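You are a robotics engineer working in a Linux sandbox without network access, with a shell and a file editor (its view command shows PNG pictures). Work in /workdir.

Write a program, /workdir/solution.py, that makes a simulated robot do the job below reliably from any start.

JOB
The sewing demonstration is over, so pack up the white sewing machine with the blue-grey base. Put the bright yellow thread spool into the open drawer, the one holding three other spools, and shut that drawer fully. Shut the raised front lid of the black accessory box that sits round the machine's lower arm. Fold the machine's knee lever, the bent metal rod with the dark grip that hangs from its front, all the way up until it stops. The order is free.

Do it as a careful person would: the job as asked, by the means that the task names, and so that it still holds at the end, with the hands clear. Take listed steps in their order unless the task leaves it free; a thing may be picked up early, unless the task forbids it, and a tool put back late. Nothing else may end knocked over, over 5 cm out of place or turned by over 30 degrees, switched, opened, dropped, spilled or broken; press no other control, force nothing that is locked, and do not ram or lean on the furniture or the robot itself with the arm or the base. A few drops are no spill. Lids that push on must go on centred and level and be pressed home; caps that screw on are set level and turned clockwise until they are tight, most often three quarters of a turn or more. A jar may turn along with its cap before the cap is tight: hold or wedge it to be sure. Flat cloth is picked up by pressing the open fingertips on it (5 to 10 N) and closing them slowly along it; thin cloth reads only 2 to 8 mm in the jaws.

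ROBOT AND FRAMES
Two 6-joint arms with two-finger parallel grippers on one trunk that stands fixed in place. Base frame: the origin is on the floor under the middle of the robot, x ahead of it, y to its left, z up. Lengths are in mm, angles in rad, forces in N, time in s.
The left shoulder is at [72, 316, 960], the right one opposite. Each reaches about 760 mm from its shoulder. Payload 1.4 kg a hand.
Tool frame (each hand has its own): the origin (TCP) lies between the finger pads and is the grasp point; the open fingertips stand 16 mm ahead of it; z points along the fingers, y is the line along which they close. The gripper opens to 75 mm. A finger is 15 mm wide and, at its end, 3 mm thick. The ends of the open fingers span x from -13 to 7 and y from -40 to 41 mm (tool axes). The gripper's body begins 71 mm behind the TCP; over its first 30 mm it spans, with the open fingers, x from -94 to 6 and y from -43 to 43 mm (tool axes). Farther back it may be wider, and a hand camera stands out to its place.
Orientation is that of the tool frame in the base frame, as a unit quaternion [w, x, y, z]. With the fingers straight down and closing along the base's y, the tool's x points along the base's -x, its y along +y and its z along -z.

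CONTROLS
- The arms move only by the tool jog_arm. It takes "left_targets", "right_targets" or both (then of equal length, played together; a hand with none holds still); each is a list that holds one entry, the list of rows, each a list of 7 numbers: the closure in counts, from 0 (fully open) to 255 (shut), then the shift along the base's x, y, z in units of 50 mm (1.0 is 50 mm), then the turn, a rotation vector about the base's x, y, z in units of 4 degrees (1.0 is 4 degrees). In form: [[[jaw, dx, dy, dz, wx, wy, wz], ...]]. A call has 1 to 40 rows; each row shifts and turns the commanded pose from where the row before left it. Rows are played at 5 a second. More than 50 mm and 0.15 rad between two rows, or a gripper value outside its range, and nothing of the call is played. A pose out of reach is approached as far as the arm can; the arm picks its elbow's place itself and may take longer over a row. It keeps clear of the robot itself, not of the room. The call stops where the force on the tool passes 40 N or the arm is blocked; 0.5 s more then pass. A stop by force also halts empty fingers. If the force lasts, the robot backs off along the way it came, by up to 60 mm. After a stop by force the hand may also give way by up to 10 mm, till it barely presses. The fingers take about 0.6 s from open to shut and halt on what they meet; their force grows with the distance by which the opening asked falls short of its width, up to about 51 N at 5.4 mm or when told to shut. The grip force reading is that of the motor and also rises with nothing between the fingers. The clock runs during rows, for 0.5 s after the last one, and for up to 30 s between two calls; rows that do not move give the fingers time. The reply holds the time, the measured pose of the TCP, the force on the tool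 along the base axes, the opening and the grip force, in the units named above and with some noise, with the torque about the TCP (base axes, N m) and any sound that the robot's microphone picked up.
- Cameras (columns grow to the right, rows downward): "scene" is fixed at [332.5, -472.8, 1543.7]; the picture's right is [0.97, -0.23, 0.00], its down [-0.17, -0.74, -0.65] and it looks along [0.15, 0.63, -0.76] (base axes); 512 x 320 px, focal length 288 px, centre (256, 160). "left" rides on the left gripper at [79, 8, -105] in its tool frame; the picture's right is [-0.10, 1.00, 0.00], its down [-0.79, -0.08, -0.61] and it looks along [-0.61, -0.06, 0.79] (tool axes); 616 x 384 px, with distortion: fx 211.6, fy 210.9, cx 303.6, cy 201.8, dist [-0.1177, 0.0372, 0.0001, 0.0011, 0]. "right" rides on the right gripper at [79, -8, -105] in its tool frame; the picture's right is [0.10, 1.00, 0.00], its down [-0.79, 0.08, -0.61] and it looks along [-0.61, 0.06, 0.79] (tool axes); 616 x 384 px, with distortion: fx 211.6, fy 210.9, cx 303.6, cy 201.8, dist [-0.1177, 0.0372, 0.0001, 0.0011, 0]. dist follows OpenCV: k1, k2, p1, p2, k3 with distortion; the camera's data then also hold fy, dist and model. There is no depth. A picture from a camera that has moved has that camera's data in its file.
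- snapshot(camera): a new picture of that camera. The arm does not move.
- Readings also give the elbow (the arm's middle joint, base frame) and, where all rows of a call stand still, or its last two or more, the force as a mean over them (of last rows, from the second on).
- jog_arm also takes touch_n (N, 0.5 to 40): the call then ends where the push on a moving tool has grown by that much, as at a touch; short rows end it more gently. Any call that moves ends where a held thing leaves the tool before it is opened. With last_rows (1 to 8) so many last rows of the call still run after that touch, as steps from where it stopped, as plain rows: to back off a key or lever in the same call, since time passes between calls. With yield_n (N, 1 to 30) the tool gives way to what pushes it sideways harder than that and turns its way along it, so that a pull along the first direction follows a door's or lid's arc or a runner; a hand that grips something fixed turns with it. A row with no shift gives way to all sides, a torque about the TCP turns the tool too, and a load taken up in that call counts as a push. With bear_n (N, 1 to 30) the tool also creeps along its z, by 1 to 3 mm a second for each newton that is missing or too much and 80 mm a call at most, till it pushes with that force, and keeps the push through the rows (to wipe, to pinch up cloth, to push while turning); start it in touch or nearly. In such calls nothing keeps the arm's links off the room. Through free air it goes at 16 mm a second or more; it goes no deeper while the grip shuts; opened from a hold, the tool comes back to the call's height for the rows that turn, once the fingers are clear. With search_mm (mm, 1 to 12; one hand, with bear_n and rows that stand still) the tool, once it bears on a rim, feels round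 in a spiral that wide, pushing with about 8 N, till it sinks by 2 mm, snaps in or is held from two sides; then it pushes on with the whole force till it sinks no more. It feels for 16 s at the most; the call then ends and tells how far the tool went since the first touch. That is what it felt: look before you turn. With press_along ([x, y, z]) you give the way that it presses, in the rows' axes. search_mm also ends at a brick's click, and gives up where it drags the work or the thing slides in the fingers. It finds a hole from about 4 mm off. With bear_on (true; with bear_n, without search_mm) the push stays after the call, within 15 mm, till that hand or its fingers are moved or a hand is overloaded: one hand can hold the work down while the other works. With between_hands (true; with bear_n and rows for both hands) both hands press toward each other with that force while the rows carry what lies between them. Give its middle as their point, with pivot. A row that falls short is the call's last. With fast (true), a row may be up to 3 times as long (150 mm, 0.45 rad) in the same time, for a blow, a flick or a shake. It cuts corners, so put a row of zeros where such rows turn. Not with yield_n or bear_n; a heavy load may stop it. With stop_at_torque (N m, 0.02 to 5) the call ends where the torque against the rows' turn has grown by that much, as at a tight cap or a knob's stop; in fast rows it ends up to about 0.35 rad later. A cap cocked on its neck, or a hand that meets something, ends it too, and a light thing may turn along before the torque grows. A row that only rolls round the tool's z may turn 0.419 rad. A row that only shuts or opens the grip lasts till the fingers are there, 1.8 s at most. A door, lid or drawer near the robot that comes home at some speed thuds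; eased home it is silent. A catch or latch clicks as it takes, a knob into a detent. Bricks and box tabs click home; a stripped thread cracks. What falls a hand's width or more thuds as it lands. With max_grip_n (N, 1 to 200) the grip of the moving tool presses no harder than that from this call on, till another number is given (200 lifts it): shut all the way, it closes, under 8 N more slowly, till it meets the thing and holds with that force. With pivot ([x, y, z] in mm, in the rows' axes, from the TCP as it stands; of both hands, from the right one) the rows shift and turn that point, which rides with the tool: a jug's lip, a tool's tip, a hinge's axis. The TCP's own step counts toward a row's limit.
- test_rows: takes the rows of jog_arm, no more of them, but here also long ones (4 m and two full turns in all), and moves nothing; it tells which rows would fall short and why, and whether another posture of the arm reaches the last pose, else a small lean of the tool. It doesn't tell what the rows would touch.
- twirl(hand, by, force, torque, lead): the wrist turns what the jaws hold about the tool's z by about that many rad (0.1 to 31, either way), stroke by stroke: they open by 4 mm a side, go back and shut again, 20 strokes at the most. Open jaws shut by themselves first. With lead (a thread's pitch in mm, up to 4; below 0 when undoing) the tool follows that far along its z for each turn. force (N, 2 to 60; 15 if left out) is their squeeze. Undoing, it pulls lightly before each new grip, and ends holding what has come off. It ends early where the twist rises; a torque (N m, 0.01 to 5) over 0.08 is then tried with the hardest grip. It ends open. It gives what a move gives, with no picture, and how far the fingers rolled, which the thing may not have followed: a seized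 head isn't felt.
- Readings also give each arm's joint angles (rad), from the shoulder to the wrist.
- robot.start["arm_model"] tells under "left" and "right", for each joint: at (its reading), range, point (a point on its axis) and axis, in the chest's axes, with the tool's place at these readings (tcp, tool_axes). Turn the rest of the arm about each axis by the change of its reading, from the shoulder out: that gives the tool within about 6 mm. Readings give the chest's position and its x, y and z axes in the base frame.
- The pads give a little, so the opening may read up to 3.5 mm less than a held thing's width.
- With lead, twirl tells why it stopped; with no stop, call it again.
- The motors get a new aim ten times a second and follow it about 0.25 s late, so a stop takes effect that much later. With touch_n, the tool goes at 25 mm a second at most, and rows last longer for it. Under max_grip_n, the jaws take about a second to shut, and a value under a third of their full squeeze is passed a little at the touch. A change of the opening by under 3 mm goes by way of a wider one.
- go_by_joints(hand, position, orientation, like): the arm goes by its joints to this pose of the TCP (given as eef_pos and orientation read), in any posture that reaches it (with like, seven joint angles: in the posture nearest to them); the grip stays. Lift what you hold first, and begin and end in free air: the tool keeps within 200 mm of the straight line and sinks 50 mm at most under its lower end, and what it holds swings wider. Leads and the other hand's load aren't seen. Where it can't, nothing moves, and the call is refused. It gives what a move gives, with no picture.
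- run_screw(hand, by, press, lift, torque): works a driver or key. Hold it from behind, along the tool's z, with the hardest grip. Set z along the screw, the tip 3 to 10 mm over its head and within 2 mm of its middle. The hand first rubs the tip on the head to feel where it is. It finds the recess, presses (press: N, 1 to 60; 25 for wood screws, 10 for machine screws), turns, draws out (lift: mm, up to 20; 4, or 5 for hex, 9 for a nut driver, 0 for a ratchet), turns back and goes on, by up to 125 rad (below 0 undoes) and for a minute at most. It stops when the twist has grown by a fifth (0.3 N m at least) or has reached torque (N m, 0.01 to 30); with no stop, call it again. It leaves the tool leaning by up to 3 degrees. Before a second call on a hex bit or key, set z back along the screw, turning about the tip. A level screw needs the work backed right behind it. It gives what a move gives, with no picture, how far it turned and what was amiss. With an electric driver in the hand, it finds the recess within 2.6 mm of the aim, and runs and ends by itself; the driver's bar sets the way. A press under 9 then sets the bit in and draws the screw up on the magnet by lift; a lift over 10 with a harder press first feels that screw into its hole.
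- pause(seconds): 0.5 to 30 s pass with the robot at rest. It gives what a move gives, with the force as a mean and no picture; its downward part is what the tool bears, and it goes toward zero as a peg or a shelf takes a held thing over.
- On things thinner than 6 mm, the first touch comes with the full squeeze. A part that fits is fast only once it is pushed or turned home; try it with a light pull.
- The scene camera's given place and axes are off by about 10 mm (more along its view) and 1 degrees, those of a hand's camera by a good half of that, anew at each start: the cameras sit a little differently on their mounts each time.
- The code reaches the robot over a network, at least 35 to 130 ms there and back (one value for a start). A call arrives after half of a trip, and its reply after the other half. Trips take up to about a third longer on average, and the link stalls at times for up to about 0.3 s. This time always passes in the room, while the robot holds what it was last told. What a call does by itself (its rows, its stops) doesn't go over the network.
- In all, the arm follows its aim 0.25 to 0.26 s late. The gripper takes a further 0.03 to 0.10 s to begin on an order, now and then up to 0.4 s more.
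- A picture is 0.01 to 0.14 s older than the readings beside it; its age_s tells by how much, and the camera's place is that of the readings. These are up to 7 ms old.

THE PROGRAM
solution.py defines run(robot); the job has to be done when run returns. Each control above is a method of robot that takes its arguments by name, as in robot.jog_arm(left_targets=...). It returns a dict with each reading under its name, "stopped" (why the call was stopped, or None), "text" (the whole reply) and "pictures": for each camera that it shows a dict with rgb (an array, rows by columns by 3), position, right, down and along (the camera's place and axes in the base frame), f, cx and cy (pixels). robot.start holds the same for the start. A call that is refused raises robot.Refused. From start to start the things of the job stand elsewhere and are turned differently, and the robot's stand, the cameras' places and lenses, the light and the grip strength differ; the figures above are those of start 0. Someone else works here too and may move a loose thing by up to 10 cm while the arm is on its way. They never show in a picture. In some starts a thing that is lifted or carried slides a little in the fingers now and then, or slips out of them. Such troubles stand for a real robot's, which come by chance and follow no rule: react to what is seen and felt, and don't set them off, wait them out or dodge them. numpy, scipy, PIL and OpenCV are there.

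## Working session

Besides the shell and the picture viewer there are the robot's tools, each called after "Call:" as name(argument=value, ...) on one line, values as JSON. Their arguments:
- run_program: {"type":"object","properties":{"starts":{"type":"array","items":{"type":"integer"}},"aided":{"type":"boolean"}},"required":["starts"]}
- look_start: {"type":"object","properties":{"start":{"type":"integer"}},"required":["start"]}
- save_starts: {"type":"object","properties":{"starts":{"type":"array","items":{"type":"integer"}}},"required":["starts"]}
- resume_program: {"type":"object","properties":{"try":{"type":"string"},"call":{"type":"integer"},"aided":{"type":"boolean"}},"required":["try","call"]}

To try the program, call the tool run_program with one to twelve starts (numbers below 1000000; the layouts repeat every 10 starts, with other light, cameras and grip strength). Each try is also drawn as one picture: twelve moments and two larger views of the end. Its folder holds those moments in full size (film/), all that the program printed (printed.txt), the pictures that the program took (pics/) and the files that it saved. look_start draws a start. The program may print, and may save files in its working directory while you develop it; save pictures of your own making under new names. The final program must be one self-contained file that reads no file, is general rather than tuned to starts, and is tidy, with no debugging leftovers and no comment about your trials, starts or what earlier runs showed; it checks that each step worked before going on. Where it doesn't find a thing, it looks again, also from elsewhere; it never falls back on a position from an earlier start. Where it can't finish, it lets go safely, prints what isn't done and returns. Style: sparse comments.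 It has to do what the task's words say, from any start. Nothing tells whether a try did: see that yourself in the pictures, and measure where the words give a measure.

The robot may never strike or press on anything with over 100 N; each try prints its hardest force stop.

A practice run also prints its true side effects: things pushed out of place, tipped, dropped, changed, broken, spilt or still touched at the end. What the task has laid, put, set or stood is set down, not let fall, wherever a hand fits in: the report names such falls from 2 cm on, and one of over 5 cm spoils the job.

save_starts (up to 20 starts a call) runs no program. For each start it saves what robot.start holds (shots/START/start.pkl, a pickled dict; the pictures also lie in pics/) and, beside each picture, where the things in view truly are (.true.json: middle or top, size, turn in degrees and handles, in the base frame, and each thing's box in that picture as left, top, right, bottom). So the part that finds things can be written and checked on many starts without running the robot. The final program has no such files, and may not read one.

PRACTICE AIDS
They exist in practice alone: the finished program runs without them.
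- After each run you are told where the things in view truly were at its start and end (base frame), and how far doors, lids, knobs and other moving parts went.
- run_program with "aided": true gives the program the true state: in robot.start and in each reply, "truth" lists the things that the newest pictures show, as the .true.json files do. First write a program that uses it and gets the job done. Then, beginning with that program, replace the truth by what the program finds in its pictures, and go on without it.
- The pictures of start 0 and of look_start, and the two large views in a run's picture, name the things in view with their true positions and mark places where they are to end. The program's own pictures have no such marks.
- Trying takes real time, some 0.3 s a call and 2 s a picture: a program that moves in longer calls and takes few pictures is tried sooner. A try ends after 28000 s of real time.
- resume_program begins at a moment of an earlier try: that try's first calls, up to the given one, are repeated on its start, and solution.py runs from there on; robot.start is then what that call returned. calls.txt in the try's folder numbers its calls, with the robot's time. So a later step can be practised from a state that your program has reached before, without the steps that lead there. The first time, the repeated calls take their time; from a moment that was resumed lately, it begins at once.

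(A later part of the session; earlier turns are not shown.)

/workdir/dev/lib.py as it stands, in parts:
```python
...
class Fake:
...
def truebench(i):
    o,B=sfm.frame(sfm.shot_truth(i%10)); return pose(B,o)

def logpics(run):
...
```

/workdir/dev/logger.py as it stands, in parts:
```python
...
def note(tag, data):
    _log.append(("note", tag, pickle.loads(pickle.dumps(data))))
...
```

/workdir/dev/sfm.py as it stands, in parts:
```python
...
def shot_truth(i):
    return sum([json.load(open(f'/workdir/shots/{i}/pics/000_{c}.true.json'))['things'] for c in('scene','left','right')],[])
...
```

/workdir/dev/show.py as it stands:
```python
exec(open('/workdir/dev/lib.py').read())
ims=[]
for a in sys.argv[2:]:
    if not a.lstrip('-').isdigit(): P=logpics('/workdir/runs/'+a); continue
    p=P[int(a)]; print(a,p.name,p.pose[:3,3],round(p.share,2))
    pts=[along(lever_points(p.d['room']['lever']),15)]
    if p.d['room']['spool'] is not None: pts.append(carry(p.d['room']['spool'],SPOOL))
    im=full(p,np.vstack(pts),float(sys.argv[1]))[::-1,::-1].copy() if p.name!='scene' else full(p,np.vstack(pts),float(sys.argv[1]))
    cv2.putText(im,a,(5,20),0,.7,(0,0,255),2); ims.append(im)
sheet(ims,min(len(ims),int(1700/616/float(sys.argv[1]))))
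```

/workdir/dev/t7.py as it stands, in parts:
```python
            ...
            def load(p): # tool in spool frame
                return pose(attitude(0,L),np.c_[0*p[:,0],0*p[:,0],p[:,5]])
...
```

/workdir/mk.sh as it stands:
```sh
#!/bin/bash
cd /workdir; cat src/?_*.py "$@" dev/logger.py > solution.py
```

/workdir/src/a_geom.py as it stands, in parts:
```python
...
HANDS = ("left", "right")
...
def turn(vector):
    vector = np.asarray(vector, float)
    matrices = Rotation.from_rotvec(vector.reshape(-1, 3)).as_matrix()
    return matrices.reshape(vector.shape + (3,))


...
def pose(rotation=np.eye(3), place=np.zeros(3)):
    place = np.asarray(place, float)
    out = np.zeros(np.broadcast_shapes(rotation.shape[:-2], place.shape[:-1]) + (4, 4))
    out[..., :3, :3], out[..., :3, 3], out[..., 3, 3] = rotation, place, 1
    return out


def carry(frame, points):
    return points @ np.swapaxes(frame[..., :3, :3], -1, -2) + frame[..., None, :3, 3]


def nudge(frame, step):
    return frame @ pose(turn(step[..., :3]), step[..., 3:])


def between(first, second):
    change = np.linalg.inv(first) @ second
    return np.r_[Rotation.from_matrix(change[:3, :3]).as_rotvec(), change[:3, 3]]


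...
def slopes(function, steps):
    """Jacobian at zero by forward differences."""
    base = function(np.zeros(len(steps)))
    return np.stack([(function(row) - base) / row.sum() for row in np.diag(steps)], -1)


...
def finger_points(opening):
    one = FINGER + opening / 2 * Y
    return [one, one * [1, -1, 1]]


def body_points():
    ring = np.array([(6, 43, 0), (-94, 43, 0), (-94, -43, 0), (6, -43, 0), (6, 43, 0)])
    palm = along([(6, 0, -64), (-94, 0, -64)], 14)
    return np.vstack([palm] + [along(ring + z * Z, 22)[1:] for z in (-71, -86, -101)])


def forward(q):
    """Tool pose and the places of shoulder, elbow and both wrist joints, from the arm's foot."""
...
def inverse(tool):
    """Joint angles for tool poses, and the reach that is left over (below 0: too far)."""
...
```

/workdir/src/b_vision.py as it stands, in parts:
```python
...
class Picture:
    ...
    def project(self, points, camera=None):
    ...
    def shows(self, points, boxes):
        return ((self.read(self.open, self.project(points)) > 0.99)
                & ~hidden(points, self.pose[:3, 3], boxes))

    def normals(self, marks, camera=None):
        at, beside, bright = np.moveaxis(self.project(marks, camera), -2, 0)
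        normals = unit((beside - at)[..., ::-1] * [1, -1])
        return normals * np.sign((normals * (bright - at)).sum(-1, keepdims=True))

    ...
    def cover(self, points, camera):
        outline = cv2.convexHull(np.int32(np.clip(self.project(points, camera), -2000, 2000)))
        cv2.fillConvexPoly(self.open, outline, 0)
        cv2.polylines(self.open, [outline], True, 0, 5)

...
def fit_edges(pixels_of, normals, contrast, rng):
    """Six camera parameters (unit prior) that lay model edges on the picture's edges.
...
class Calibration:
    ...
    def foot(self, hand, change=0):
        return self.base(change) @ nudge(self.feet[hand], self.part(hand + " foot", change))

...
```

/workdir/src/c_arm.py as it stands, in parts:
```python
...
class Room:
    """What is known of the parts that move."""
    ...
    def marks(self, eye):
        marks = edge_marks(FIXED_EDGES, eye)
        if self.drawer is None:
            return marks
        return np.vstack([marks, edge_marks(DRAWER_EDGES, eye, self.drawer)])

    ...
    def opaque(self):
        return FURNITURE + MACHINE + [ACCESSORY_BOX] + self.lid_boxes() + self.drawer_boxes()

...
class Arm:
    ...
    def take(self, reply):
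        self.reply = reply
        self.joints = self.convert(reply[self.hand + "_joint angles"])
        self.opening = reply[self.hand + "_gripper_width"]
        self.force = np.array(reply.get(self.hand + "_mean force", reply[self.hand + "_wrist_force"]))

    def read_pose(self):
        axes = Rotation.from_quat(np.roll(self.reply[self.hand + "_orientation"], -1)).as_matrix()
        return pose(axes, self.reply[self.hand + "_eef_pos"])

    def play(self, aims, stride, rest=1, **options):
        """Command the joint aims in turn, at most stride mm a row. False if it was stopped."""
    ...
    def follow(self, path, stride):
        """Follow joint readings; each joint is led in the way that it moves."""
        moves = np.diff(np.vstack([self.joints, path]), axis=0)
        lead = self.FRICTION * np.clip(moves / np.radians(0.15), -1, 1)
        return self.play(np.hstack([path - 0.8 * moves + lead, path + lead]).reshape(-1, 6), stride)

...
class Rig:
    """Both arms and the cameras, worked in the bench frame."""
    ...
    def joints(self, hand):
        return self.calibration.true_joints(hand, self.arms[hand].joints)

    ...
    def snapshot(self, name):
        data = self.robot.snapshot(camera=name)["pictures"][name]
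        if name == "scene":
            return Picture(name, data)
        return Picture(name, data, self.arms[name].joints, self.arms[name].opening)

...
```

```bash
cd /workdir/dev; ls ../runs; cat > t16.py <<'E'
from lib import *
out=[]
rng=np.random.default_rng(0)
for run in sys.argv[1:]:
    i=int(run.split('start')[1]); st,log=pickle.load(open('/workdir/runs/'+run+'/log.pkl','rb')); P=logpics('/workdir/runs/'+run)
    rig=Rig(Fake(st)); last={}
    for k,p in enumerate(P):
        if p.name=='scene': continue
        a=rig.arms[p.name]; foot=np.linalg.inv(truebench(i))@a.foot
        mount=[q.d['mount'] for q in P if q.name==p.name][-1]
        room=Room(); vars(room).update(p.d['room'])
        def err(P_): return inverse(np.linalg.inv(foot)@P_@np.linalg.inv(mount))[0]-p.joints
        def cam(e): return foot@forward(p.joints+e)[0]@mount
        before=p.pose if p.share>=.5 or p.name not in last else cam(np.median(last[p.name],0))
        J=slopes(lambda e: between(cam(np.zeros(6)),cam(e)),[1e-4]*6)
        prior=J@np.diag(np.radians([.4,.4,.4,1.5,1.5,1.5])**2)@J.T+np.diag([1e-6]*3+[4]*3); root=np.linalg.cholesky(prior)
        p.pose=before; marks=room.marks(before[:3,3]); marks=marks[p.shows(marks[:,0],room.opaque())]
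        if len(marks)<60: continue
        best,lo,share=fit_edges(lambda z:p.project(marks[:,0],nudge(before,root@z)),p.normals(marks,before),p.contrast,rng)
        if share<.6: continue
        got=nudge(before,root@best)
        e=least_squares(lambda e: np.r_[between(cam(e),got)*[300,300,300,.3,.3,.3],e[:3]*30],np.zeros(6)).x
        last.setdefault(p.name,[]).append(e)
        out.append((run,k,p.name,p.joints,e,share))
        E=np.degrees(e); q=np.degrees(p.joints)
        print(run,k,p.name[0],'pitch %4.0f e %4.0f f %4.0f | a %4.1f pitch %4.1f e %4.1f f %4.1f'%(q[1:4].sum()-180,q[4]-90,q[5],E[0],E[1:4].sum(),E[4],E[5]),round(share,2))
pickle.dump(out,open('errs.pkl','wb'))
E
python t16.py 008_start2 008_start5 008_start4 007_start0 007_start5 > errs.txt; grep 008_start2 errs.txt
```

```text
002_start2
003_start2
003_start4
004_start1
006_start0
006_start5
007_start0
007_start5
008_start2
008_start4
008_start5
008_start2 4 l pitch  -29 e    5 f    8 | a  0.3 pitch -2.7 e  1.5 f -0.6 0.96
008_start2 5 l pitch  -23 e  -14 f   26 | a -0.0 pitch -4.2 e  1.5 f -0.9 0.92
008_start2 6 l pitch  -37 e   -9 f  -47 | a -0.3 pitch -2.7 e  1.2 f -0.6 0.93
008_start2 7 l pitch  -18 e   -1 f   -2 | a  0.1 pitch -7.3 e  1.5 f -0.6 0.97
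008_start2 8 l pitch  -35 e    1 f    3 | a  0.4 pitch  0.8 e  1.8 f -0.4 0.76
008_start2 10 l pitch  -37 e    1 f    3 | a  0.5 pitch -1.8 e  1.5 f -0.5 0.89
008_start2 12 l pitch  -37 e    3 f    5 | a  0.7 pitch -1.8 e  1.8 f -0.3 0.9
008_start2 13 l pitch  -43 e   29 f   24 | a  0.7 pitch -2.0 e  2.1 f  0.2 0.96
008_start2 14 l pitch  -43 e   27 f   23 | a  0.8 pitch -1.8 e  1.9 f  0.1 0.94
008_start2 15 l pitch  -44 e   26 f   21 | a  0.8 pitch -1.6 e  1.8 f  0.1 0.93
008_start2 16 l pitch  -42 e   26 f   22 | a  0.7 pitch -1.2 e  1.9 f  0.3 0.86
008_start2 17 l pitch  -59 e   -8 f   -1 | a  0.1 pitch -0.5 e  1.6 f -0.6 0.79
008_start2 20 l pitch  -61 e  -33 f  -13 | a  0.4 pitch -1.9 e  1.8 f -0.7 0.63
008_start2 22 l pitch  -31 e   -2 f    0 | a  1.0 pitch -2.5 e  2.1 f -0.1 0.92
008_start2 23 l pitch  -33 e   -2 f    0 | a  1.0 pitch -2.7 e  2.2 f -0.1 0.92
008_start2 24 l pitch  -33 e   -2 f    0 | a  1.1 pitch -2.5 e  2.8 f  0.2 0.85
008_start2 25 l pitch  -33 e   -2 f    0 | a  1.3 pitch -1.9 e  3.1 f  0.1 0.88
008_start2 26 l pitch  -24 e  -14 f  -26 | a  0.3 pitch -2.3 e  1.7 f -0.6 0.83
008_start2 27 l pitch  -24 e  -14 f  -26 | a -0.1 pitch -2.2 e  1.6 f -0.7 0.83
008_start2 28 l pitch  -24 e  -13 f  -26 | a  0.3 pitch -2.3 e  1.8 f -0.6 0.85
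008_start2 29 l pitch  -25 e  -13 f  -25 | a  0.1 pitch -2.4 e  1.6 f -0.6 0.87
008_start2 30 l pitch  -24 e  -14 f  -26 | a  0.3 pitch -2.1 e  1.9 f -0.4 0.81
008_start2 31 l pitch  -69 e  -40 f  -11 | a -0.3 pitch -2.2 e  0.8 f -0.6 0.81
008_start2 32 l pitch  -73 e  -15 f   -3 | a -0.0 pitch -1.4 e  0.6 f -0.6 0.84
008_start2 33 l pitch  -73 e  -15 f   -3 | a -0.1 pitch -1.7 e  1.1 f -0.4 0.9
008_start2 34 l pitch  -73 e  -15 f   -4 | a  0.1 pitch -2.0 e  1.1 f -0.0 0.79
008_start2 35 r pitch  -29 e   -1 f   -3 | a -0.9 pitch -1.1 e -2.9 f  0.7 0.89
008_start2 36 r pitch  -29 e   15 f  -27 | a -0.5 pitch -0.8 e -2.6 f  1.1 0.86
008_start2 37 r pitch  -36 e   12 f   52 | a -0.8 pitch -1.0 e -3.0 f  0.3 0.89
008_start2 38 r pitch  -24 e   -1 f   -1 | a -1.2 pitch -1.1 e -3.2 f  0.2 0.89
008_start2 39 r pitch   -3 e   27 f   76 | a -1.2 pitch -1.2 e -2.8 f  0.4 0.93
```

```bash
cd /workdir/dev; python t16.py 002_start2 003_start2 003_start4 004_start1 006_start0 006_start5 >> errs.txt 2>&1; python - <<'E'
import re,collections
d=collections.defaultdict(list)
for l in open('errs.txt'):
    w=l.split()
    if len(w)<18 or w[3]!='pitch': continue
    d[w[0],w[2]].append((int(w[4]),float(w[13]),w[1],w[6],w[8]))
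for k,v in d.items(): print(k,' '.join(f"{a}:{b}" for a,b,*_ in sorted(v,reverse=True)[:9]),'| med',sorted(x[1] for x in v)[len(v)//2])
E
python - <<'E'
import pickle,numpy as np
np.set_printoptions(precision=2,suppress=True,linewidth=170)
st,log=pickle.load(open('/workdir/runs/008_start2/log.pkl','rb'))
L=[e for e in log if e[0]!='note']
for n,e in enumerate(L[:18],1):
    r=e[2]
    if e[0]!='snapshot': print(n,e[0],[ (k,len(v[0])) for k,v in e[1].items() if 'targets' in k],r['t'],np.degrees(r['left_joint angles']),r['left_wrist_force'],r['left_wrist_torque'])
print(L[13][2]['text'])
E
```

```text
('008_start2', 'l') -18:-7.3 -23:-4.2 -24:-2.1 -24:-2.2 -24:-2.3 -24:-2.3 -25:-2.4 -29:-2.7 -31:-2.5 | med -2.0
('008_start2', 'r') -3:-1.2 -24:-1.1 -29:-0.8 -29:-1.1 -36:-1.0 | med -1.1
('008_start5', 'r') -12:0.2 -19:0.0 -22:0.2 -25:-0.0 -29:0.5 -31:0.4 -31:0.3 -33:-0.0 -35:0.6 | med 0.5
('008_start4', 'l') -8:1.8 -8:1.8 -14:1.8 -14:1.8 -15:1.9 -15:1.8 -15:1.8 -17:2.0 -19:2.0 | med 1.8
('008_start4', 'r') -16:-0.5 -17:-0.5 -20:-0.5 -21:-0.5 -30:-0.5 -72:-0.5 | med -0.5
('007_start0', 'l') 4:0.9 -2:-0.9 -7:-0.9 -7:-1.4 -8:-1.1 -8:-1.1 -9:-0.8 -13:-1.0 -18:-1.1 | med -1.0
('007_start5', 'r') -3:0.4 -18:0.1 -23:0.4 -23:-0.1 -26:0.5 -37:0.0 -73:0.8 -73:0.4 -73:0.2 | med 0.4
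2 jog_arm [('left_targets', 8)] 3.4 [-0.4  24.81  0.   79.53 77.12 90.13 -0.17] [-1.2, -0.1, -3.0] [0.07, -0.02, -0.03]
3 jog_arm [('right_targets', 8)] 5.5 [-0.4  24.81  0.   79.53 77.12 90.13 -0.17] [-1.1, 0.9, -3.0] [0.03, -0.04, -0.02]
4 go_by_joints [] 9.6 [-0.17 24.81  0.   79.18 77.29 90.13 -0.17] [-5.7, 0.3, -2.8] [-0.02, 0.01, -0.04]
5 jog_arm [('left_targets', 10)] 12.2 [-28.71 -20.23   0.    99.98  73.91  90.13   0.11] [3.0, 0.9, 3.2] [-0.02, 0.02, 0.02]
6 jog_arm [('right_targets', 10)] 14.7 [-28.71 -20.23   0.    99.98  73.91  90.01   0.11] [1.3, 0.8, 2.8] [0.04, 0.03, 0.02]
8 jog_arm [('left_targets', 15)] 19.0 [21.49 16.67  0.   80.21 54.2  85.49 -8.02] [-4.5, 2.6, -2.7] [0.04, 0.05, 0.01]
10 jog_arm [('left_targets', 9)] 21.5 [ 38.27  54.72   0.    21.72  80.67 103.88 -26.3 ] [1.6, -0.8, 2.7] [0.03, 0.03, 0.01]
12 jog_arm [('left_targets', 17)] 25.5 [ 27.9   13.98   0.   108.52  20.28  99.18  46.98] [3.0, -2.5, 0.2] [0.02, 0.02, -0.02]
14 jog_arm [('left_targets', 11)] 28.4 [22.98 61.42  0.   22.92 77.98 90.58  2.01] [5.5, -2.6, 2.4] [0.03, 0.1, 0.04]
16 jog_arm [('left_targets', 8)] 32.2 [10.89 53.69  0.   60.62 30.71 88.98 -3.09] [-8.2, 0.7, -2.4] [0.01, 0.07, 0.06]
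18 jog_arm [('left_targets', 8)] 34.9 [10.6  39.88  0.   73.4  32.09 88.98 -3.21] [5.3, -1.6, 0.6] [0.03, -0.03, -0.02]
t: 28.4
left_eef_pos: [539.9, 97.0, 928.0]
left_orientation: [0.152, 0.179, 0.972, -0.028]
left_wrist_force: [5.5, -2.6, 2.4]
left_wrist_torque: [0.03, 0.1, 0.04]
left_gripper_width: 75.0
left_grip_force: 0.1
left_joint angles: [0.401, 1.072, 0.0, 0.4, 1.361, 1.581, 0.035]
left_elbow: [292.6, 201.7, 1087.0]
right_eef_pos: [258.2, -407.0, 1076.0]
right_orientation: [0.221, 0.244, 0.942, -0.056]
right_wrist_force: [1.7, -0.7, 1.4]
right_wrist_torque: [-0.03, 0.01, -0.04]
right_gripper_width: 75.3
right_grip_force: 0.1
right_joint angles: [-0.494, -0.358, 0.0, 1.745, 1.293, 1.574, 0.012]
right_elbow: [-3.6, -265.7, 1206.9]
left joints allow a turn about the tool's z of: [2.094, -2.094]
chest position: [0.1, -0.0, 960.2]
chest axes: [[1.0, 0.0, 0.0], [0.0, 1.0, 0.0], [0.0, 0.0, 1.0]]
```

View /workdir/runs/008_start2/film.png

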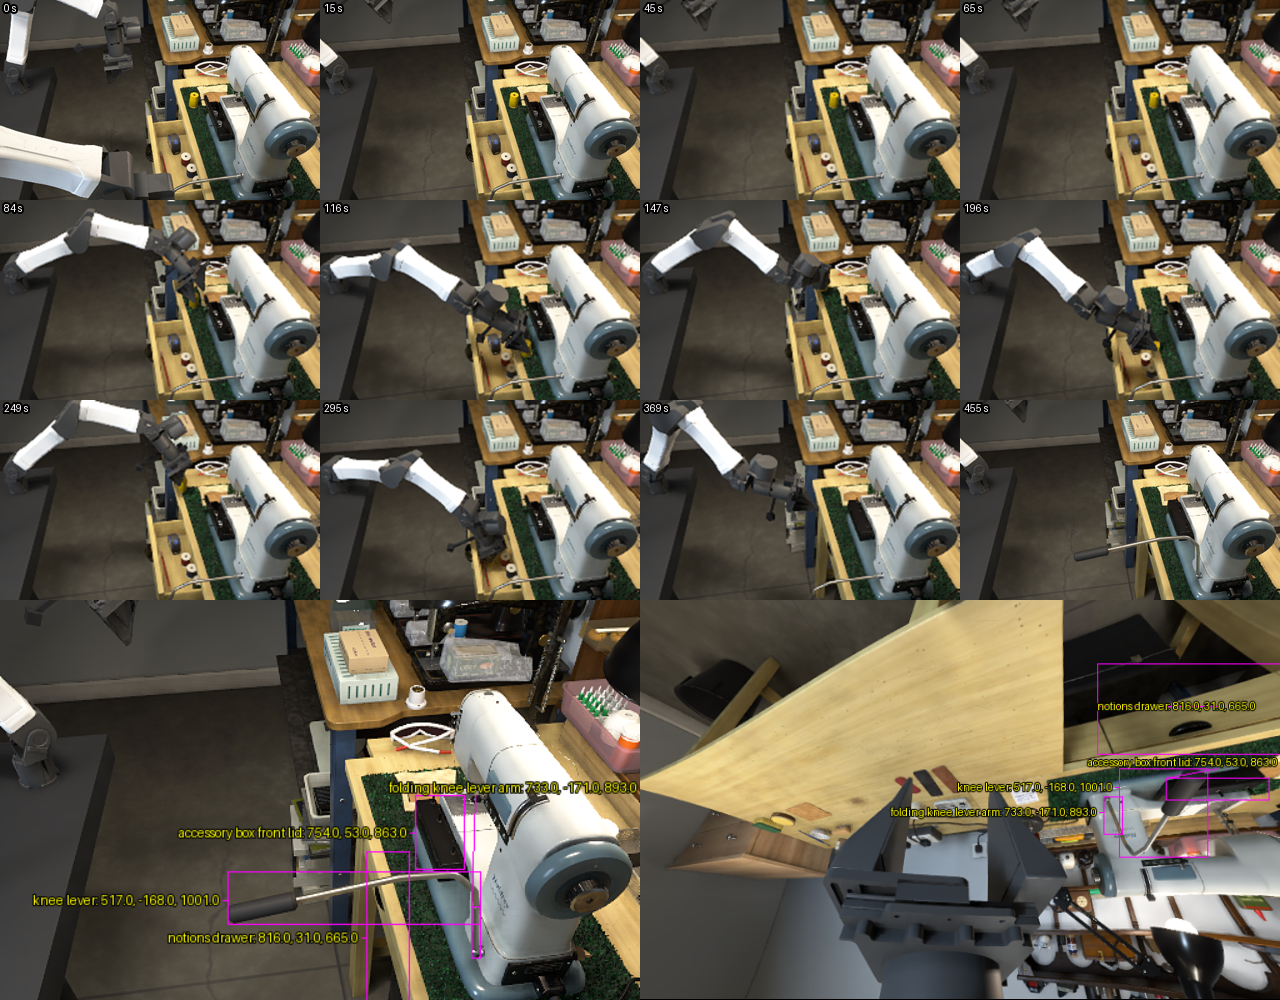

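```bash
cd /workdir; sed -n 10,17p runs/008_start2/calls.txt | cut -c1-120; cat > dev/probe.py <<'E'
def run(robot):
    rig=Rig(robot); a=rig.arms['left']
    def shot(tag):
        p=rig.snapshot('left'); note('probe',dict(tag=tag,rgb=p.rgb.astype(np.uint8),joints=a.joints,aim=a.aim))
    shot('now'); a.take(robot.pause(seconds=0.5)); shot('0.5'); a.take(robot.pause(seconds=3)); shot('3')
    for d in (2,2,-2,-2,-2,-2,-4,4,4,4):
        a.play([a.aim+np.radians([0,0,0,d,0,0])],8); shot(str(d))
    q7=np.radians([-23,61.4,22.9,78,89.4,-2]); q6=np.radians([-27.9,14,108.5,20.3,80.8,-47])
    for stride in (32,32,15):
        a.follow(q6[None],stride); shot('q6'); shot('again')
        a.follow(q7[None],stride); shot('q7'); shot('again'); a.take(robot.pause(seconds=0.5)); shot('0.5')
E
./mk.sh dev/probe.py
```

```text
10 21.5 s jog_arm
11 21.5 s snapshot
12 25.5 s jog_arm
13 25.6 s snapshot
14 28.4 s jog_arm
15 28.4 s snapshot
16 32.2 s jog_arm
17 32.2 s snapshot
```

Call:
resume_program(try="008_start2", call=14)

```text
start 2: the program ran to its end; ended at 28 s after 0 calls; force stops 0; side effects: none; picture: runs/009_start2/film.png
truly, at the start (base frame, mm): thread spool middle [699.0, 173.0, 833.0], turned 154.0 degrees; notions drawer top [670.0, 31.0, 634.0], turned -90.0 degrees; notions drawer middle [666.0, 31.0, 665.0], slid to 150.0 (shut 0.0, open 270.0); accessory box front lid middle [727.0, 51.0, 875.0], turned to 100.0 degrees (shut 0.0, open 100.0); folding knee lever arm middle [701.0, -172.0, 851.0], turned to -0.0 degrees (shut 0.0, open 80.0); knee lever middle [556.0, -172.0, 657.0], turned to -0.0 degrees (shut 0.0, open 12.0); leather strap middle [580.0, -565.0, 801.0], turned -86.0 degrees; repair ticket middle [734.0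, -385.0, 801.0], its own corners [[682.0, -353.0, 800.0], [687.0, -423.0, 800.0], [787.0, -416.0, 800.0], [782.0, -346.0, 800.0]], 100% lying open; tape measure middle [620.0, 120.0, 667.0], turned -80.0 degrees; leather strap middle [575.0, -625.0, 801.0], turned -95.0 degrees; leather offcut middle [795.0, 215.0, 812.0], turned -90.0 degrees; pencil middle [570.0, 20.0, 638.0], turned -87.0 degrees; leather patch middle [796.0, 213.0, 809.0], turned -90.0 degrees; full bobbin middle [754.0, 91.0, 835.0], turned -90.0 degrees; full bobbin middle [710.0, -578.0, 809.0], turned -90.0 degrees; button thread spool middle [670.0, -64.0, 656.0], turned -90.0 degrees
truly, at the end (base frame, mm): thread spool middle [699.0, 173.0, 833.0], turned 154.0 degrees; notions drawer top [670.0, 31.0, 634.0], turned -90.0 degrees; notions drawer middle [666.0, 31.0, 665.0], slid to 150.0 (shut 0.0, open 270.0); accessory box front lid middle [727.0, 51.0, 875.0], turned to 100.0 degrees (shut 0.0, open 100.0); folding knee lever arm middle [701.0, -172.0, 851.0], turned to -0.0 degrees (shut 0.0, open 80.0); full bobbin middle [754.0, 91.0, 835.0], turned -90.0 degrees; full bobbin middle [754.0, 41.0, 836.0], turned -90.0 degrees; thread take-up lever middle [770.0, 98.0, 1061.0], slid to 0.1 (shut -2.0, open 30.0); needle bar middle [810.0, 88.0, 953.0], slid to 0.1 (shut -2.0, open 28.0); stitch width slider middle [754.0, -59.0, 1033.0], slid to 0.0 (shut 0.0, open 62.0); bobbin cover lid middle [810.0, 37.0, 889.0], turned to -0.0 degrees (shut 0.0, open 110.0); presser foot middle [821.0, 89.0, 918.0], slid to -0.0 (shut 0.0, open 12.0); accessory box middle [810.0, 51.0, 842.0], turned -90.0 degrees; tape measure middle [620.0, 120.0, 667.0], turned -80.0 degrees; presser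 foot lever middle [860.0, 88.0, 975.0], turned to -0.0 degrees (shut 0.0, open 75.0); leather patch middle [796.0, 213.0, 809.0], turned -90.0 degrees
truly, parts that move: notions drawer slides from 0 (shut) to 270 (open) mm: 150 at the start, 150 to 150 on the way, 150 at the end; accessory box front lid turns from 0 (shut) to 100 (open) degrees: 100 at the start, 100 to 100 on the way, 100 at the end; folding knee lever arm turns from 0 (shut) to 80 (open) degrees: -0 at the start, -0 to -0 on the way, -0 at the end; knee lever turns from 0 (shut) to 12 (open) degrees: -0 at the start, -0 to -0 on the way, -0 at the end; clutch knob turns from 0 (shut) to 60 (open) degrees: 0 at the start, 0 to 0 on the way, 0 at the end; hand wheel turns from 0 (shut) to 360 (open) degrees: 0 at the start, 0 to 0 on the way, 0 at the end; stitch length lever turns from 0 (shut) to 56 (open) degrees: 0 at the start, 0 to 0 on the way, 0 at the end; stitch width slider slides from 0 (shut) to 62 (open) mm: 0 at the start, 0 to 0 on the way, 0 at the end
Traceback (most recent call last):
  File "solution.py", line 1512, in run
    _run(_Proxy(robot))
    ~~~~^^^^^^^^^^^^^^^
  File "solution.py", line 1468, in run
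    rig=Rig(robot); a=rig.arms['left']
  File "solution.py", line 840, in __init__
    self.arms = {hand: Arm(robot, hand) for hand in HANDS}
                       ~~~^^^^^^^^^^^^^
  File "solution.py", line 754, in __init__
    self.mount = np.linalg.inv(self.command) @ given_pose(robot.start["pictures"][hand])
                                                          ~~~~~~~~~~~~~~~~~~~~~~~^^^^^^
KeyError: 'left'
```

```bash
cd /workdir; cat > dev/probe.py <<'E'
def run(robot):
    robot.start=dict(robot.start,pictures={h:robot.snapshot(camera=h)['pictures'][h] for h in HANDS+('scene',)})
    rig=Rig(robot); a=rig.arms['left']
    def shot(tag):
        p=rig.snapshot('left'); note('probe',dict(tag=tag,rgb=p.rgb.astype(np.uint8),joints=a.joints,aim=a.aim))
    shot('now'); a.take(robot.pause(seconds=0.5)); shot('0.5'); a.take(robot.pause(seconds=3)); shot('3')
    for d in (2,2,-2,-2,-2,-2,-4,4,4,4):
        a.play([a.aim+np.radians([0,0,0,d,0,0])],8); shot(str(d))
    q7=np.radians([-23,61.4,22.9,78,89.4,-2]); q6=np.radians([-27.9,14,108.5,20.3,80.8,-47])
    for stride in (32,32,15):
        a.follow(q6[None],stride); shot('q6'); shot('again')
        a.follow(q7[None],stride); shot('q7'); shot('again'); a.take(robot.pause(seconds=0.5)); shot('0.5')
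E
./mk.sh dev/probe.py
```

```text
(no output)
```

Call:
resume_program(try="008_start2", call=14)

```text
start 2: the program ran to its end; ended at 70 s after 52 calls; force stops 0; side effects: none; picture: runs/010_start2/film.png
truly, at the start (base frame, mm): thread spool middle [699.0, 173.0, 833.0], turned 154.0 degrees; notions drawer top [670.0, 31.0, 634.0], turned -90.0 degrees; notions drawer middle [666.0, 31.0, 665.0], slid to 150.0 (shut 0.0, open 270.0); accessory box front lid middle [727.0, 51.0, 875.0], turned to 100.0 degrees (shut 0.0, open 100.0); folding knee lever arm middle [701.0, -172.0, 851.0], turned to -0.0 degrees (shut 0.0, open 80.0); knee lever middle [556.0, -172.0, 657.0], turned to -0.0 degrees (shut 0.0, open 12.0); leather strap middle [580.0, -565.0, 801.0], turned -86.0 degrees; repair ticket middle [734.0, -385.0, 801.0], its own corners [[682.0, -353.0, 800.0], [687.0, -423.0, 800.0], [787.0, -416.0, 800.0], [782.0, -346.0, 800.0]], 100% lying open; tape measure middle [620.0, 120.0, 667.0], turned -80.0 degrees; leather strap middle [575.0, -625.0, 801.0], turned -95.0 degrees; leather offcut middle [795.0, 215.0, 812.0], turned -90.0 degrees; pencil middle [570.0, 20.0, 638.0], turned -87.0 degrees; leather patch middle [796.0, 213.0, 809.0], turned -90.0 degrees; full bobbin middle [754.0, 91.0, 835.0], turned -90.0 degrees; full bobbin middle [710.0, -578.0, 809.0], turned -90.0 degrees; button thread spool middle [670.0, -64.0, 656.0], turned -90.0 degrees
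truly, at the end (base frame, mm): thread spool middle [699.0, 173.0, 833.0], turned 154.0 degrees; notions drawer top [670.0, 31.0, 634.0], turned -90.0 degrees; notions drawer middle [666.0, 31.0, 665.0], slid to 150.0 (shut 0.0, open 270.0); accessory box front lid middle [727.0, 51.0, 875.0], turned to 100.0 degrees (shut 0.0, open 100.0); folding knee lever arm middle [701.0, -172.0, 851.0], turned to -0.0 degrees (shut 0.0, open 80.0); full bobbin middle [754.0, 91.0, 835.0], turned -90.0 degrees; full bobbin middle [754.0, 41.0, 836.0], turned -90.0 degrees; tape measure middle [620.0, 120.0, 667.0], turned -80.0 degrees; needle bar middle [810.0, 88.0, 953.0], slid to 0.1 (shut -2.0, open 28.0); bobbin cover lid middle [810.0, 37.0, 889.0], turned to -0.0 degrees (shut 0.0, open 110.0); presser foot middle [821.0, 89.0, 918.0], slid to -0.0 (shut 0.0, open 12.0); stitch width slider middle [754.0, -59.0, 1033.0], slid to 0.0 (shut 0.0, open 62.0); accessory box middle [810.0, 51.0, 842.0], turned -90.0 degrees; pencil middle [570.0, 20.0, 638.0], turned -87.0 degrees; button thread spool middle [650.0, 40.0, 656.0], turned -90.0 degrees; thread tension dial middle [810.0, 132.0, 1045.0], turned to 90.0 degrees (shut 0.0, open 180.0)
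truly, parts that move: notions drawer slides from 0 (shut) to 270 (open) mm: 150 at the start, 150 to 150 on the way, 150 at the end; accessory box front lid turns from 0 (shut) to 100 (open) degrees: 100 at the start, 100 to 100 on the way, 100 at the end; folding knee lever arm turns from 0 (shut) to 80 (open) degrees: -0 at the start, -0 to -0 on the way, -0 at the end; knee lever turns from 0 (shut) to 12 (open) degrees: -0 at the start, -0 to -0 on the way, -0 at the end; needle bar slides from -2 (shut) to 28 (open) mm: 0.1 at the start, 0.1 to 0.1 on the way, 0.1 at the end; stitch width slider slides from 0 (shut) to 62 (open) mm: 0 at the start, 0 to 0 on the way, 0 at the end; bobbin cover lid turns from 0 (shut) to 110 (open) degrees: -0 at the start, -0 to -0 on the way, -0 at the end; presser foot slides from 0 (shut) to 12 (open) mm: -0 at the start, -0 to -0 on the way, -0 at the end
```

```bash
cd /workdir/dev; cat > t17.py <<'E'
from lib import *
rng=np.random.default_rng(0)
st,_=pickle.load(open('/workdir/runs/008_start2/log.pkl','rb')); mount=[q.d['mount'] for q in logpics('/workdir/runs/008_start2') if q.name=='left'][-1]
_,log=pickle.load(open('/workdir/runs/010_start2/log.pkl','rb'))
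rig=Rig(Fake(st)); a=rig.arms['left']; foot=np.linalg.inv(truebench(2))@a.foot; room=Room()
for x in log:
    if x[0]=='snapshot': age=list(x[2]['pictures'].values())[0]['age_s']
    if x[0]!='note': continue
    d=x[2]; p=Picture('left',dict(st['pictures']['left'],rgb=d['rgb']),d['joints'])
    for part in finger_points(75)+[body_points()]: p.cover(part,mount)
    def cam(e): return foot@forward(p.joints+e)[0]@mount
    before=cam(np.radians([.2,0,0,-3.5,1.5,-.6]))
    J=slopes(lambda e: between(cam(np.zeros(6)),cam(e)),[1e-4]*6)
    prior=J@np.diag(np.radians([.4,.6,.6,2.5,.7,.7])**2)@J.T+np.diag([1e-6]*3+[4]*3); root=np.linalg.cholesky(prior)
    p.pose=before; marks=room.marks(before[:3,3]); marks=marks[p.shows(marks[:,0],room.opaque())]
    best,lo,share=fit_edges(lambda z:p.project(marks[:,0],nudge(before,root@z)),p.normals(marks,before),p.contrast,rng)
    got=nudge(before,root@best)
    E=np.degrees(least_squares(lambda e: np.r_[between(cam(e),got)*[300,300,300,.3,.3,.3],e[:3]*30],np.zeros(6)).x)
    print(d['tag'],age,np.degrees(p.joints),np.degrees(d['aim']-p.joints)[3].round(1),E,E[1:4].sum().round(1),round(share,2))
E
python t17.py
```

```text
now 0.032 [-23.   61.4  22.9  78.   89.4  -2. ] 0.0 [-0.  -2.4 -0.5 -3.4  1.3 -0.8] -6.3 0.9
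0.5 0.028 [-23.   61.4  23.4  77.9  89.4  -2. ] 0.1 [-0.  -1.   0.7 -1.7  1.4 -0.9] -2.1 0.93
3 0.025 [-22.9  61.4  23.4  77.9  89.4  -2. ] 0.1 [-0.1 -1.   0.7 -1.7  1.4 -0.9] -2.0 0.93
2 0.054 [-22.8  60.3  26.5  78.1  89.6  -1.9] 1.9 [-0.  -1.1  0.9 -1.8  1.5 -1. ] -2.0 0.93
2 0.026 [-22.8  63.   21.   83.1  89.7  -1.8] -1.1 [ 0.  -0.9  0.4 -1.7  1.5 -0.9] -2.3 0.92
-2 0.032 [-22.8  61.8  23.7  79.7  89.8  -1.8] 0.3 [-0.  -0.8  0.8 -1.4  1.5 -1. ] -1.5 0.91
-2 0.027 [-22.8  60.8  24.2  77.1  89.8  -1.8] 0.9 [-0.  -1.   0.8 -1.7  1.4 -0.9] -1.9 0.93
-2 0.033 [-22.8  60.1  25.8  74.   89.8  -1.8] 2.0 [-0.1 -0.5  1.1 -0.8  1.3 -1.1] -0.2 0.87
-2 0.052 [-22.8  62.4  22.3  74.4  89.8  -1.8] -0.4 [-0.1 -0.9  0.5 -1.4  1.3 -1. ] -1.8 0.93
-4 0.023 [-22.9  62.4  21.7  70.6  89.8  -1.9] -0.6 [-0.2 -0.7  0.4 -0.8  0.9 -1.2] -1.1 0.89
4 0.052 [-22.9  63.   20.4  75.4  89.8  -1.8] -1.4 [ 0.  -1.1  0.1 -1.6  1.3 -1. ] -2.5 0.93
4 0.046 [-22.7  61.5  23.4  77.3  89.9  -1.8] 0.7 [-0.1 -0.9  0.7 -1.6  1.4 -0.9] -1.8 0.93
4 0.041 [-22.8  62.7  20.2  83.3  89.8  -1.7] -1.3 [ 0.1 -0.7  0.4 -1.5  1.5 -0.9] -1.9 0.93
q6 0.031 [-27.9  14.3 111.   19.3  80.8 -47. ] 0.4 [ 0.3 -0.2  1.5  1.6  1.8 -0.9] 2.9 0.55
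again 0.024 [-27.9  14.3 111.   19.3  80.8 -47. ] 0.4 [ 0.3 -0.4  1.5  1.1  1.7 -0.9] 2.2 0.58
q7 0.047 [-22.7  64.4  19.7  80.9  89.9  -1.7] -2.4 [ 0.  -3.6 -1.5 -4.6  1.5 -0.7] -9.8 0.86
again 0.03 [-22.7  64.4  19.7  80.9  89.9  -1.7] -2.4 [ 0.  -3.5 -1.4 -4.8  1.5 -0.7] -9.7 0.86
0.5 0.04 [-22.7  64.4  19.5  80.3  89.9  -1.7] -1.7 [-0.  -1.3  0.  -2.2  1.5 -0.8] -3.5 0.92
q6 0.03 [-27.7  14.4 110.9  19.4  81.4 -46.8] 0.3 [ 0.3  0.2  1.2  1.9  1.6 -0.7] 3.3 0.53
again 0.046 [-27.7  14.4 110.9  19.4  81.4 -46.8] 0.3 [ 0.3  0.2  1.2  1.6  1.7 -1. ] 3.1 0.54
q7 0.035 [-22.7  63.5  21.2  80.1  89.9  -1.4] -1.5 [ 0.  -3.1 -1.1 -4.3  1.5 -0.8] -8.5 0.89
again 0.029 [-22.7  63.5  21.2  80.1  89.9  -1.4] -1.5 [ 0.1 -3.1 -1.1 -4.3  1.5 -0.8] -8.5 0.89
0.5 0.048 [-22.7  63.9  19.9  80.   89.9  -1.5] -1.4 [-0.  -1.   0.2 -1.8  1.4 -0.9] -2.5 0.93
q6 0.042 [-27.7  14.4 109.1  19.5  81.2 -46.8] 0.3 [-0.1 -2.   1.8 -2.3  1.3 -0.6] -2.5 0.91
again 0.025 [-27.7  14.4 109.1  19.5  81.2 -46.8] 0.3 [-0.1 -2.   1.8 -2.3  1.2 -0.6] -2.5 0.92
q7 0.042 [-22.8  62.   21.9  78.4  89.7  -1.7] 0.2 [ 0.  -1.7  0.  -2.6  1.4 -0.7] -4.3 0.92
again 0.048 [-22.8  62.   21.9  78.4  89.7  -1.7] 0.2 [-0.  -1.6  0.  -2.6  1.4 -0.8] -4.2 0.94
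0.5 0.034 [-22.8  62.   22.5  78.4  89.7  -1.7] 0.2 [-0.  -0.9  0.6 -1.6  1.3 -0.9] -1.9 0.93
```

```bash
cd /workdir/dev; python show.py 0.9 008_start5 10 11 12 22 23 27
```

```text
10 right [-59.9 176.1 798.5] 0
11 right [-69.5 169.5 788.6] 0
12 right [-101.2   17.7  852.6] 0.9
22 right [-90.4 -90.9 854.9] 0.9
23 right [-99.9 -92.6 862.7] 0.86
27 right [-198.2  -83.   774.9] 0.67
```

View /workdir/v/a.png

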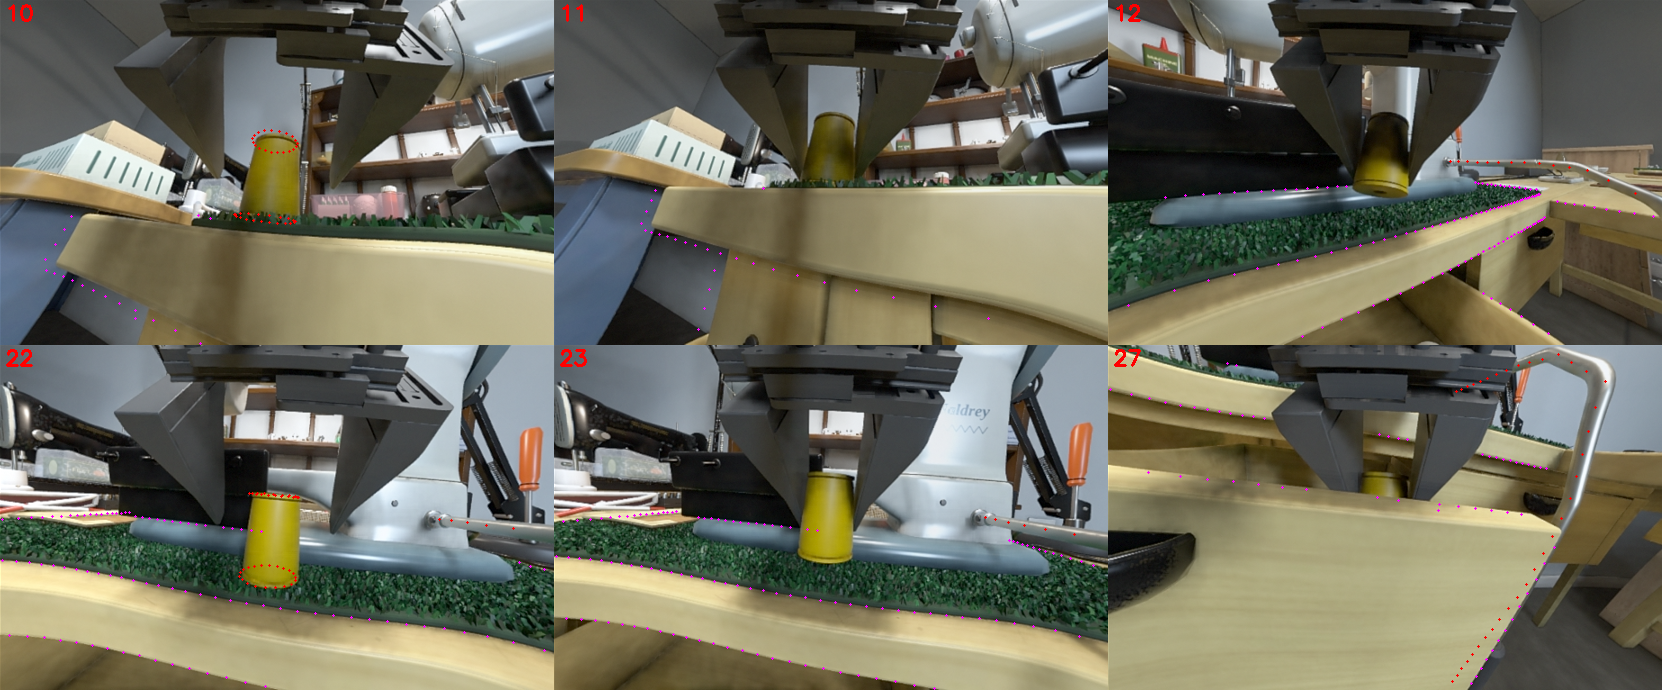

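```bash
cd /workdir/dev; cat > t18.py <<'E'
from lib import *
for run,h in (('008_start5','right'),('008_start2','left'),('008_start4','left'),('007_start0','left'),('007_start5','right')):
  st,log=pickle.load(open('/workdir/runs/'+run+'/log.pkl','rb'))
  rig=Rig(Fake(st)); a=rig.arms[h]; n=0; C=a.command.copy(); o=[]
  for e in log:
    if e[0]=='note': continue
    n+=1
    if e[0]=='go_by_joints' and e[1]['hand']==h:
        C=pose(Rotation.from_quat(np.roll(e[1]['orientation'],-1)).as_matrix(),e[1]['position']); o.append('ANCHOR')
    if e[0]=='jog_arm' and h+'_targets' in e[1]:
        for r in e[1][h+'_targets'][0]:
            C=pose(turn(np.radians(4*np.array(r[4:])))@C[:3,:3],C[:3,3]+50*np.array(r[1:4]))
        a.take(e[2]); q,sp=inverse(np.linalg.inv(a.foot)@C); sr=inverse(forward(a.joints)[0])[1]
        if e[2]['stopped'] or 'out of reach' in e[2]['text']: C=a.read_pose(); o.append(f'{n}:RESET')
        elif a.joints[2]<np.radians(30): o.append(f'{n}:c{np.degrees(q[2]):.0f}/{np.degrees(a.joints[2]):.0f}({sr-sp:.1f})')
  print(run,' '.join(o))
E
python t18.py
```

```text
008_start5 10:c23/25(0.8) 14:c27/29(0.9) 23:c21/21(0.3) 24:c21/21(0.2) 25:c21/22(0.5) 26:c21/22(0.5) 27:c21/18(-0.5) 29:c21/22(0.2) 30:c21/21(0.2) 31:c21/19(-0.3) 32:c22/20(-0.4) 33:c22/24(0.8) 34:c22/23(0.4) 35:c25/25(0.1) 37:c22/24(0.6) 62:c28/27(-0.7) 63:c30/29(-0.7) 64:c28/25(-1.5) 65:c30/29(-0.6) 66:c28/28(0.1) 68:c30/28(-1.3) 70:c29/28(-0.3) 73:c25/25(0.2) 75:c24/22(-0.7) 77:c21/20(-0.1) 78:c21/20(-0.4) 79:c22/24(0.6) 80:c21/22(0.6) 81:c21/21(0.2) 82:c26/26(-0.1) 83:c25/27(0.8) 84:c24/23(-0.5) 85:c27/26(-0.4) 86:c25/22(-1.1) 87:c25/21(-1.5) 88:c21/22(0.3) 89:c21/22(0.3) 98:c23/21(-0.6) 99:c25/20(-1.7) 100:c25/23(-0.8) 101:c25/24(-0.6) 102:c23/20(-1.1) 104:c25/23(-0.8) 105:c26/23(-1.4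) 106:c26/25(-0.7) 107:c24/24(-0.1) 108:c24/23(-0.4) 109:c21/20(-0.3) 134:RESET 135:RESET 137:c21/19(-0.4) ANCHOR 152:c29/29(0.1) 153:c29/29(0.1) 164:c23/25(0.9) 165:c22/23(0.2) 166:c24/23(-0.5) 167:c25/23(-0.8) 168:c25/23(-1.0) 170:c25/21(-1.1) 171:c26/24(-0.6) 172:c24/24(-0.0) 173:c24/25(0.2) 174:c24/23(-0.3) 175:c24/25(0.7) 176:c21/21(0.1) 215:RESET ANCHOR 232:c26/26(0.3)
008_start2 ANCHOR 10:c24/22(-0.7) 14:c24/23(-0.5) 40:c27/25(-1.4) 42:c27/27(-0.1) 44:c26/27(0.4) 46:c22/22(-0.0) 47:c23/22(-0.3) 48:c23/23(-0.0) 49:c22/22(0.0) 50:c23/19(-1.0) 51:c23/24(0.6) 52:c22/25(1.0) 54:c28/28(-0.2) 56:c23/24(0.4) 57:c22/21(-0.2) 58:c24/23(-0.5) 59:c24/24(-0.3) 60:c23/21(-0.4) 61:c26/27(0.3) 62:c25/25(-0.3) 63:c26/26(-0.3) 64:c25/25(-0.2) 65:c26/25(-0.6) 86:c27/27(0.0) 87:c28/27(-0.3) 88:c28/28(-0.1) 89:c27/23(-1.7) 90:c29/28(-0.6) 91:c28/29(1.0) 92:c27/26(-0.4) 93:c29/28(-0.5) 94:c29/28(-0.3) 95:c28/25(-1.3) 100:c24/23(-0.1) 101:c21/18(-0.5) 102:c22/24(0.7) 103:c21/19(-0.3) 104:c22/22(0.1) 105:c21/24(1.2) 106:c25/28(1.5) 107:c23/25(0.7) 108:c23/23(0.0) 109:c25/26(0.5) 110:c24/23(-0.5) 111:c24/24(0.1) 112:c21/25(1.5) 113:c21/24(1.3) 127:c32/30(-1.6) 136:c27/24(-1.2) 155:c25/20(-1.5) 156:c27/25(-0.8) 157:c27/24(-1.2) 158:c27/23(-1.5) 159:c27/23(-1.8) 160:c22/17(-1.0) 161:c24/21(-0.9) 162:c24/23(-0.4) 163:c22/19(-0.7) 164:c24/21(-0.9) 165:c24/21(-0.8) 166:c21/20(-0.2) 167:c21/18(-0.4)
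008_start4 ANCHOR 10:c24/25(0.4) 90:c30/27(-1.5) 91:c25/21(-1.6) 92:c27/22(-1.9) 93:c28/25(-1.7) 94:c29/26(-1.6) 95:c21/23(0.7) 96:c25/21(-1.5)
007_start0 
007_start5 12:c25/25(0.0)
```

```bash
cd /workdir/dev; python - <<'E'
from lib import *
seen=set()
for i in range(40):
    B=np.linalg.inv(truebench(i))
    for t in sfm.shot_truth(i):
        c=t.get('centre',t.get('middle',t.get('top')))
        if c is None: continue
        p=carry(B,np.array([c],float))[0]
        if 'drawer' in t['name'] and i==2 and str(t)[:60] not in seen: print(t); seen.add(str(t)[:60])
        if p[2]<770 and p[2]>600 and abs(p[1])<170 and -200<p[0]<200:
            k=(t['name'],*np.round(p/6).astype(int)*6)
            if k not in seen: seen.add(k); print(i,t['name'],p,t.get('size'))
E
python show.py 1.3 008_start2 6 30 008_start5 38 008_start4 5
```

```text
0 notions drawer [  0.6  -0.2 634. ] [280.0, 220.0]
0 notions drawer [ -3.7  -0.2 665. ] None
1 tape measure [-50.  89. 667.] [72.0, 32.0, 67.0]
1 button thread spool [-10. -43. 656.] [36.0, 36.0, 44.0]
1 button thread spool [-20.   9. 656.] [36.0, 36.0, 44.0]
1 button thread spool [  0. -95. 656.] [36.0, 36.0, 44.0]
{'name': 'notions drawer', 'top': [670.0, 31.0, 634.0], 'size': [280.0, 220.0], 'yaw': -90.0}
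{'name': 'notions drawer', 'centre': [666.0, 31.0, 665.0], 'handles': [[504.0, 31.0, 733.0]], 'moves': 'slides', 'axis': [-1.0, 0.0, 0.0], 'now': 150.0, 'shut_open': [0.0, 270.0], 'box': [233, 184, 327, 320]}
2 pencil [-100.  -11.  638.] [172.0, 8.0, 8.0]
6 left [-354.6   48.5  968.7] 0.94
30 left [-228.6   21.7  954. ] 0.81
38 right [-197.5  -91.3  932.6] 0.86
5 left [-196.8  142.  1044.1] 0.96
```

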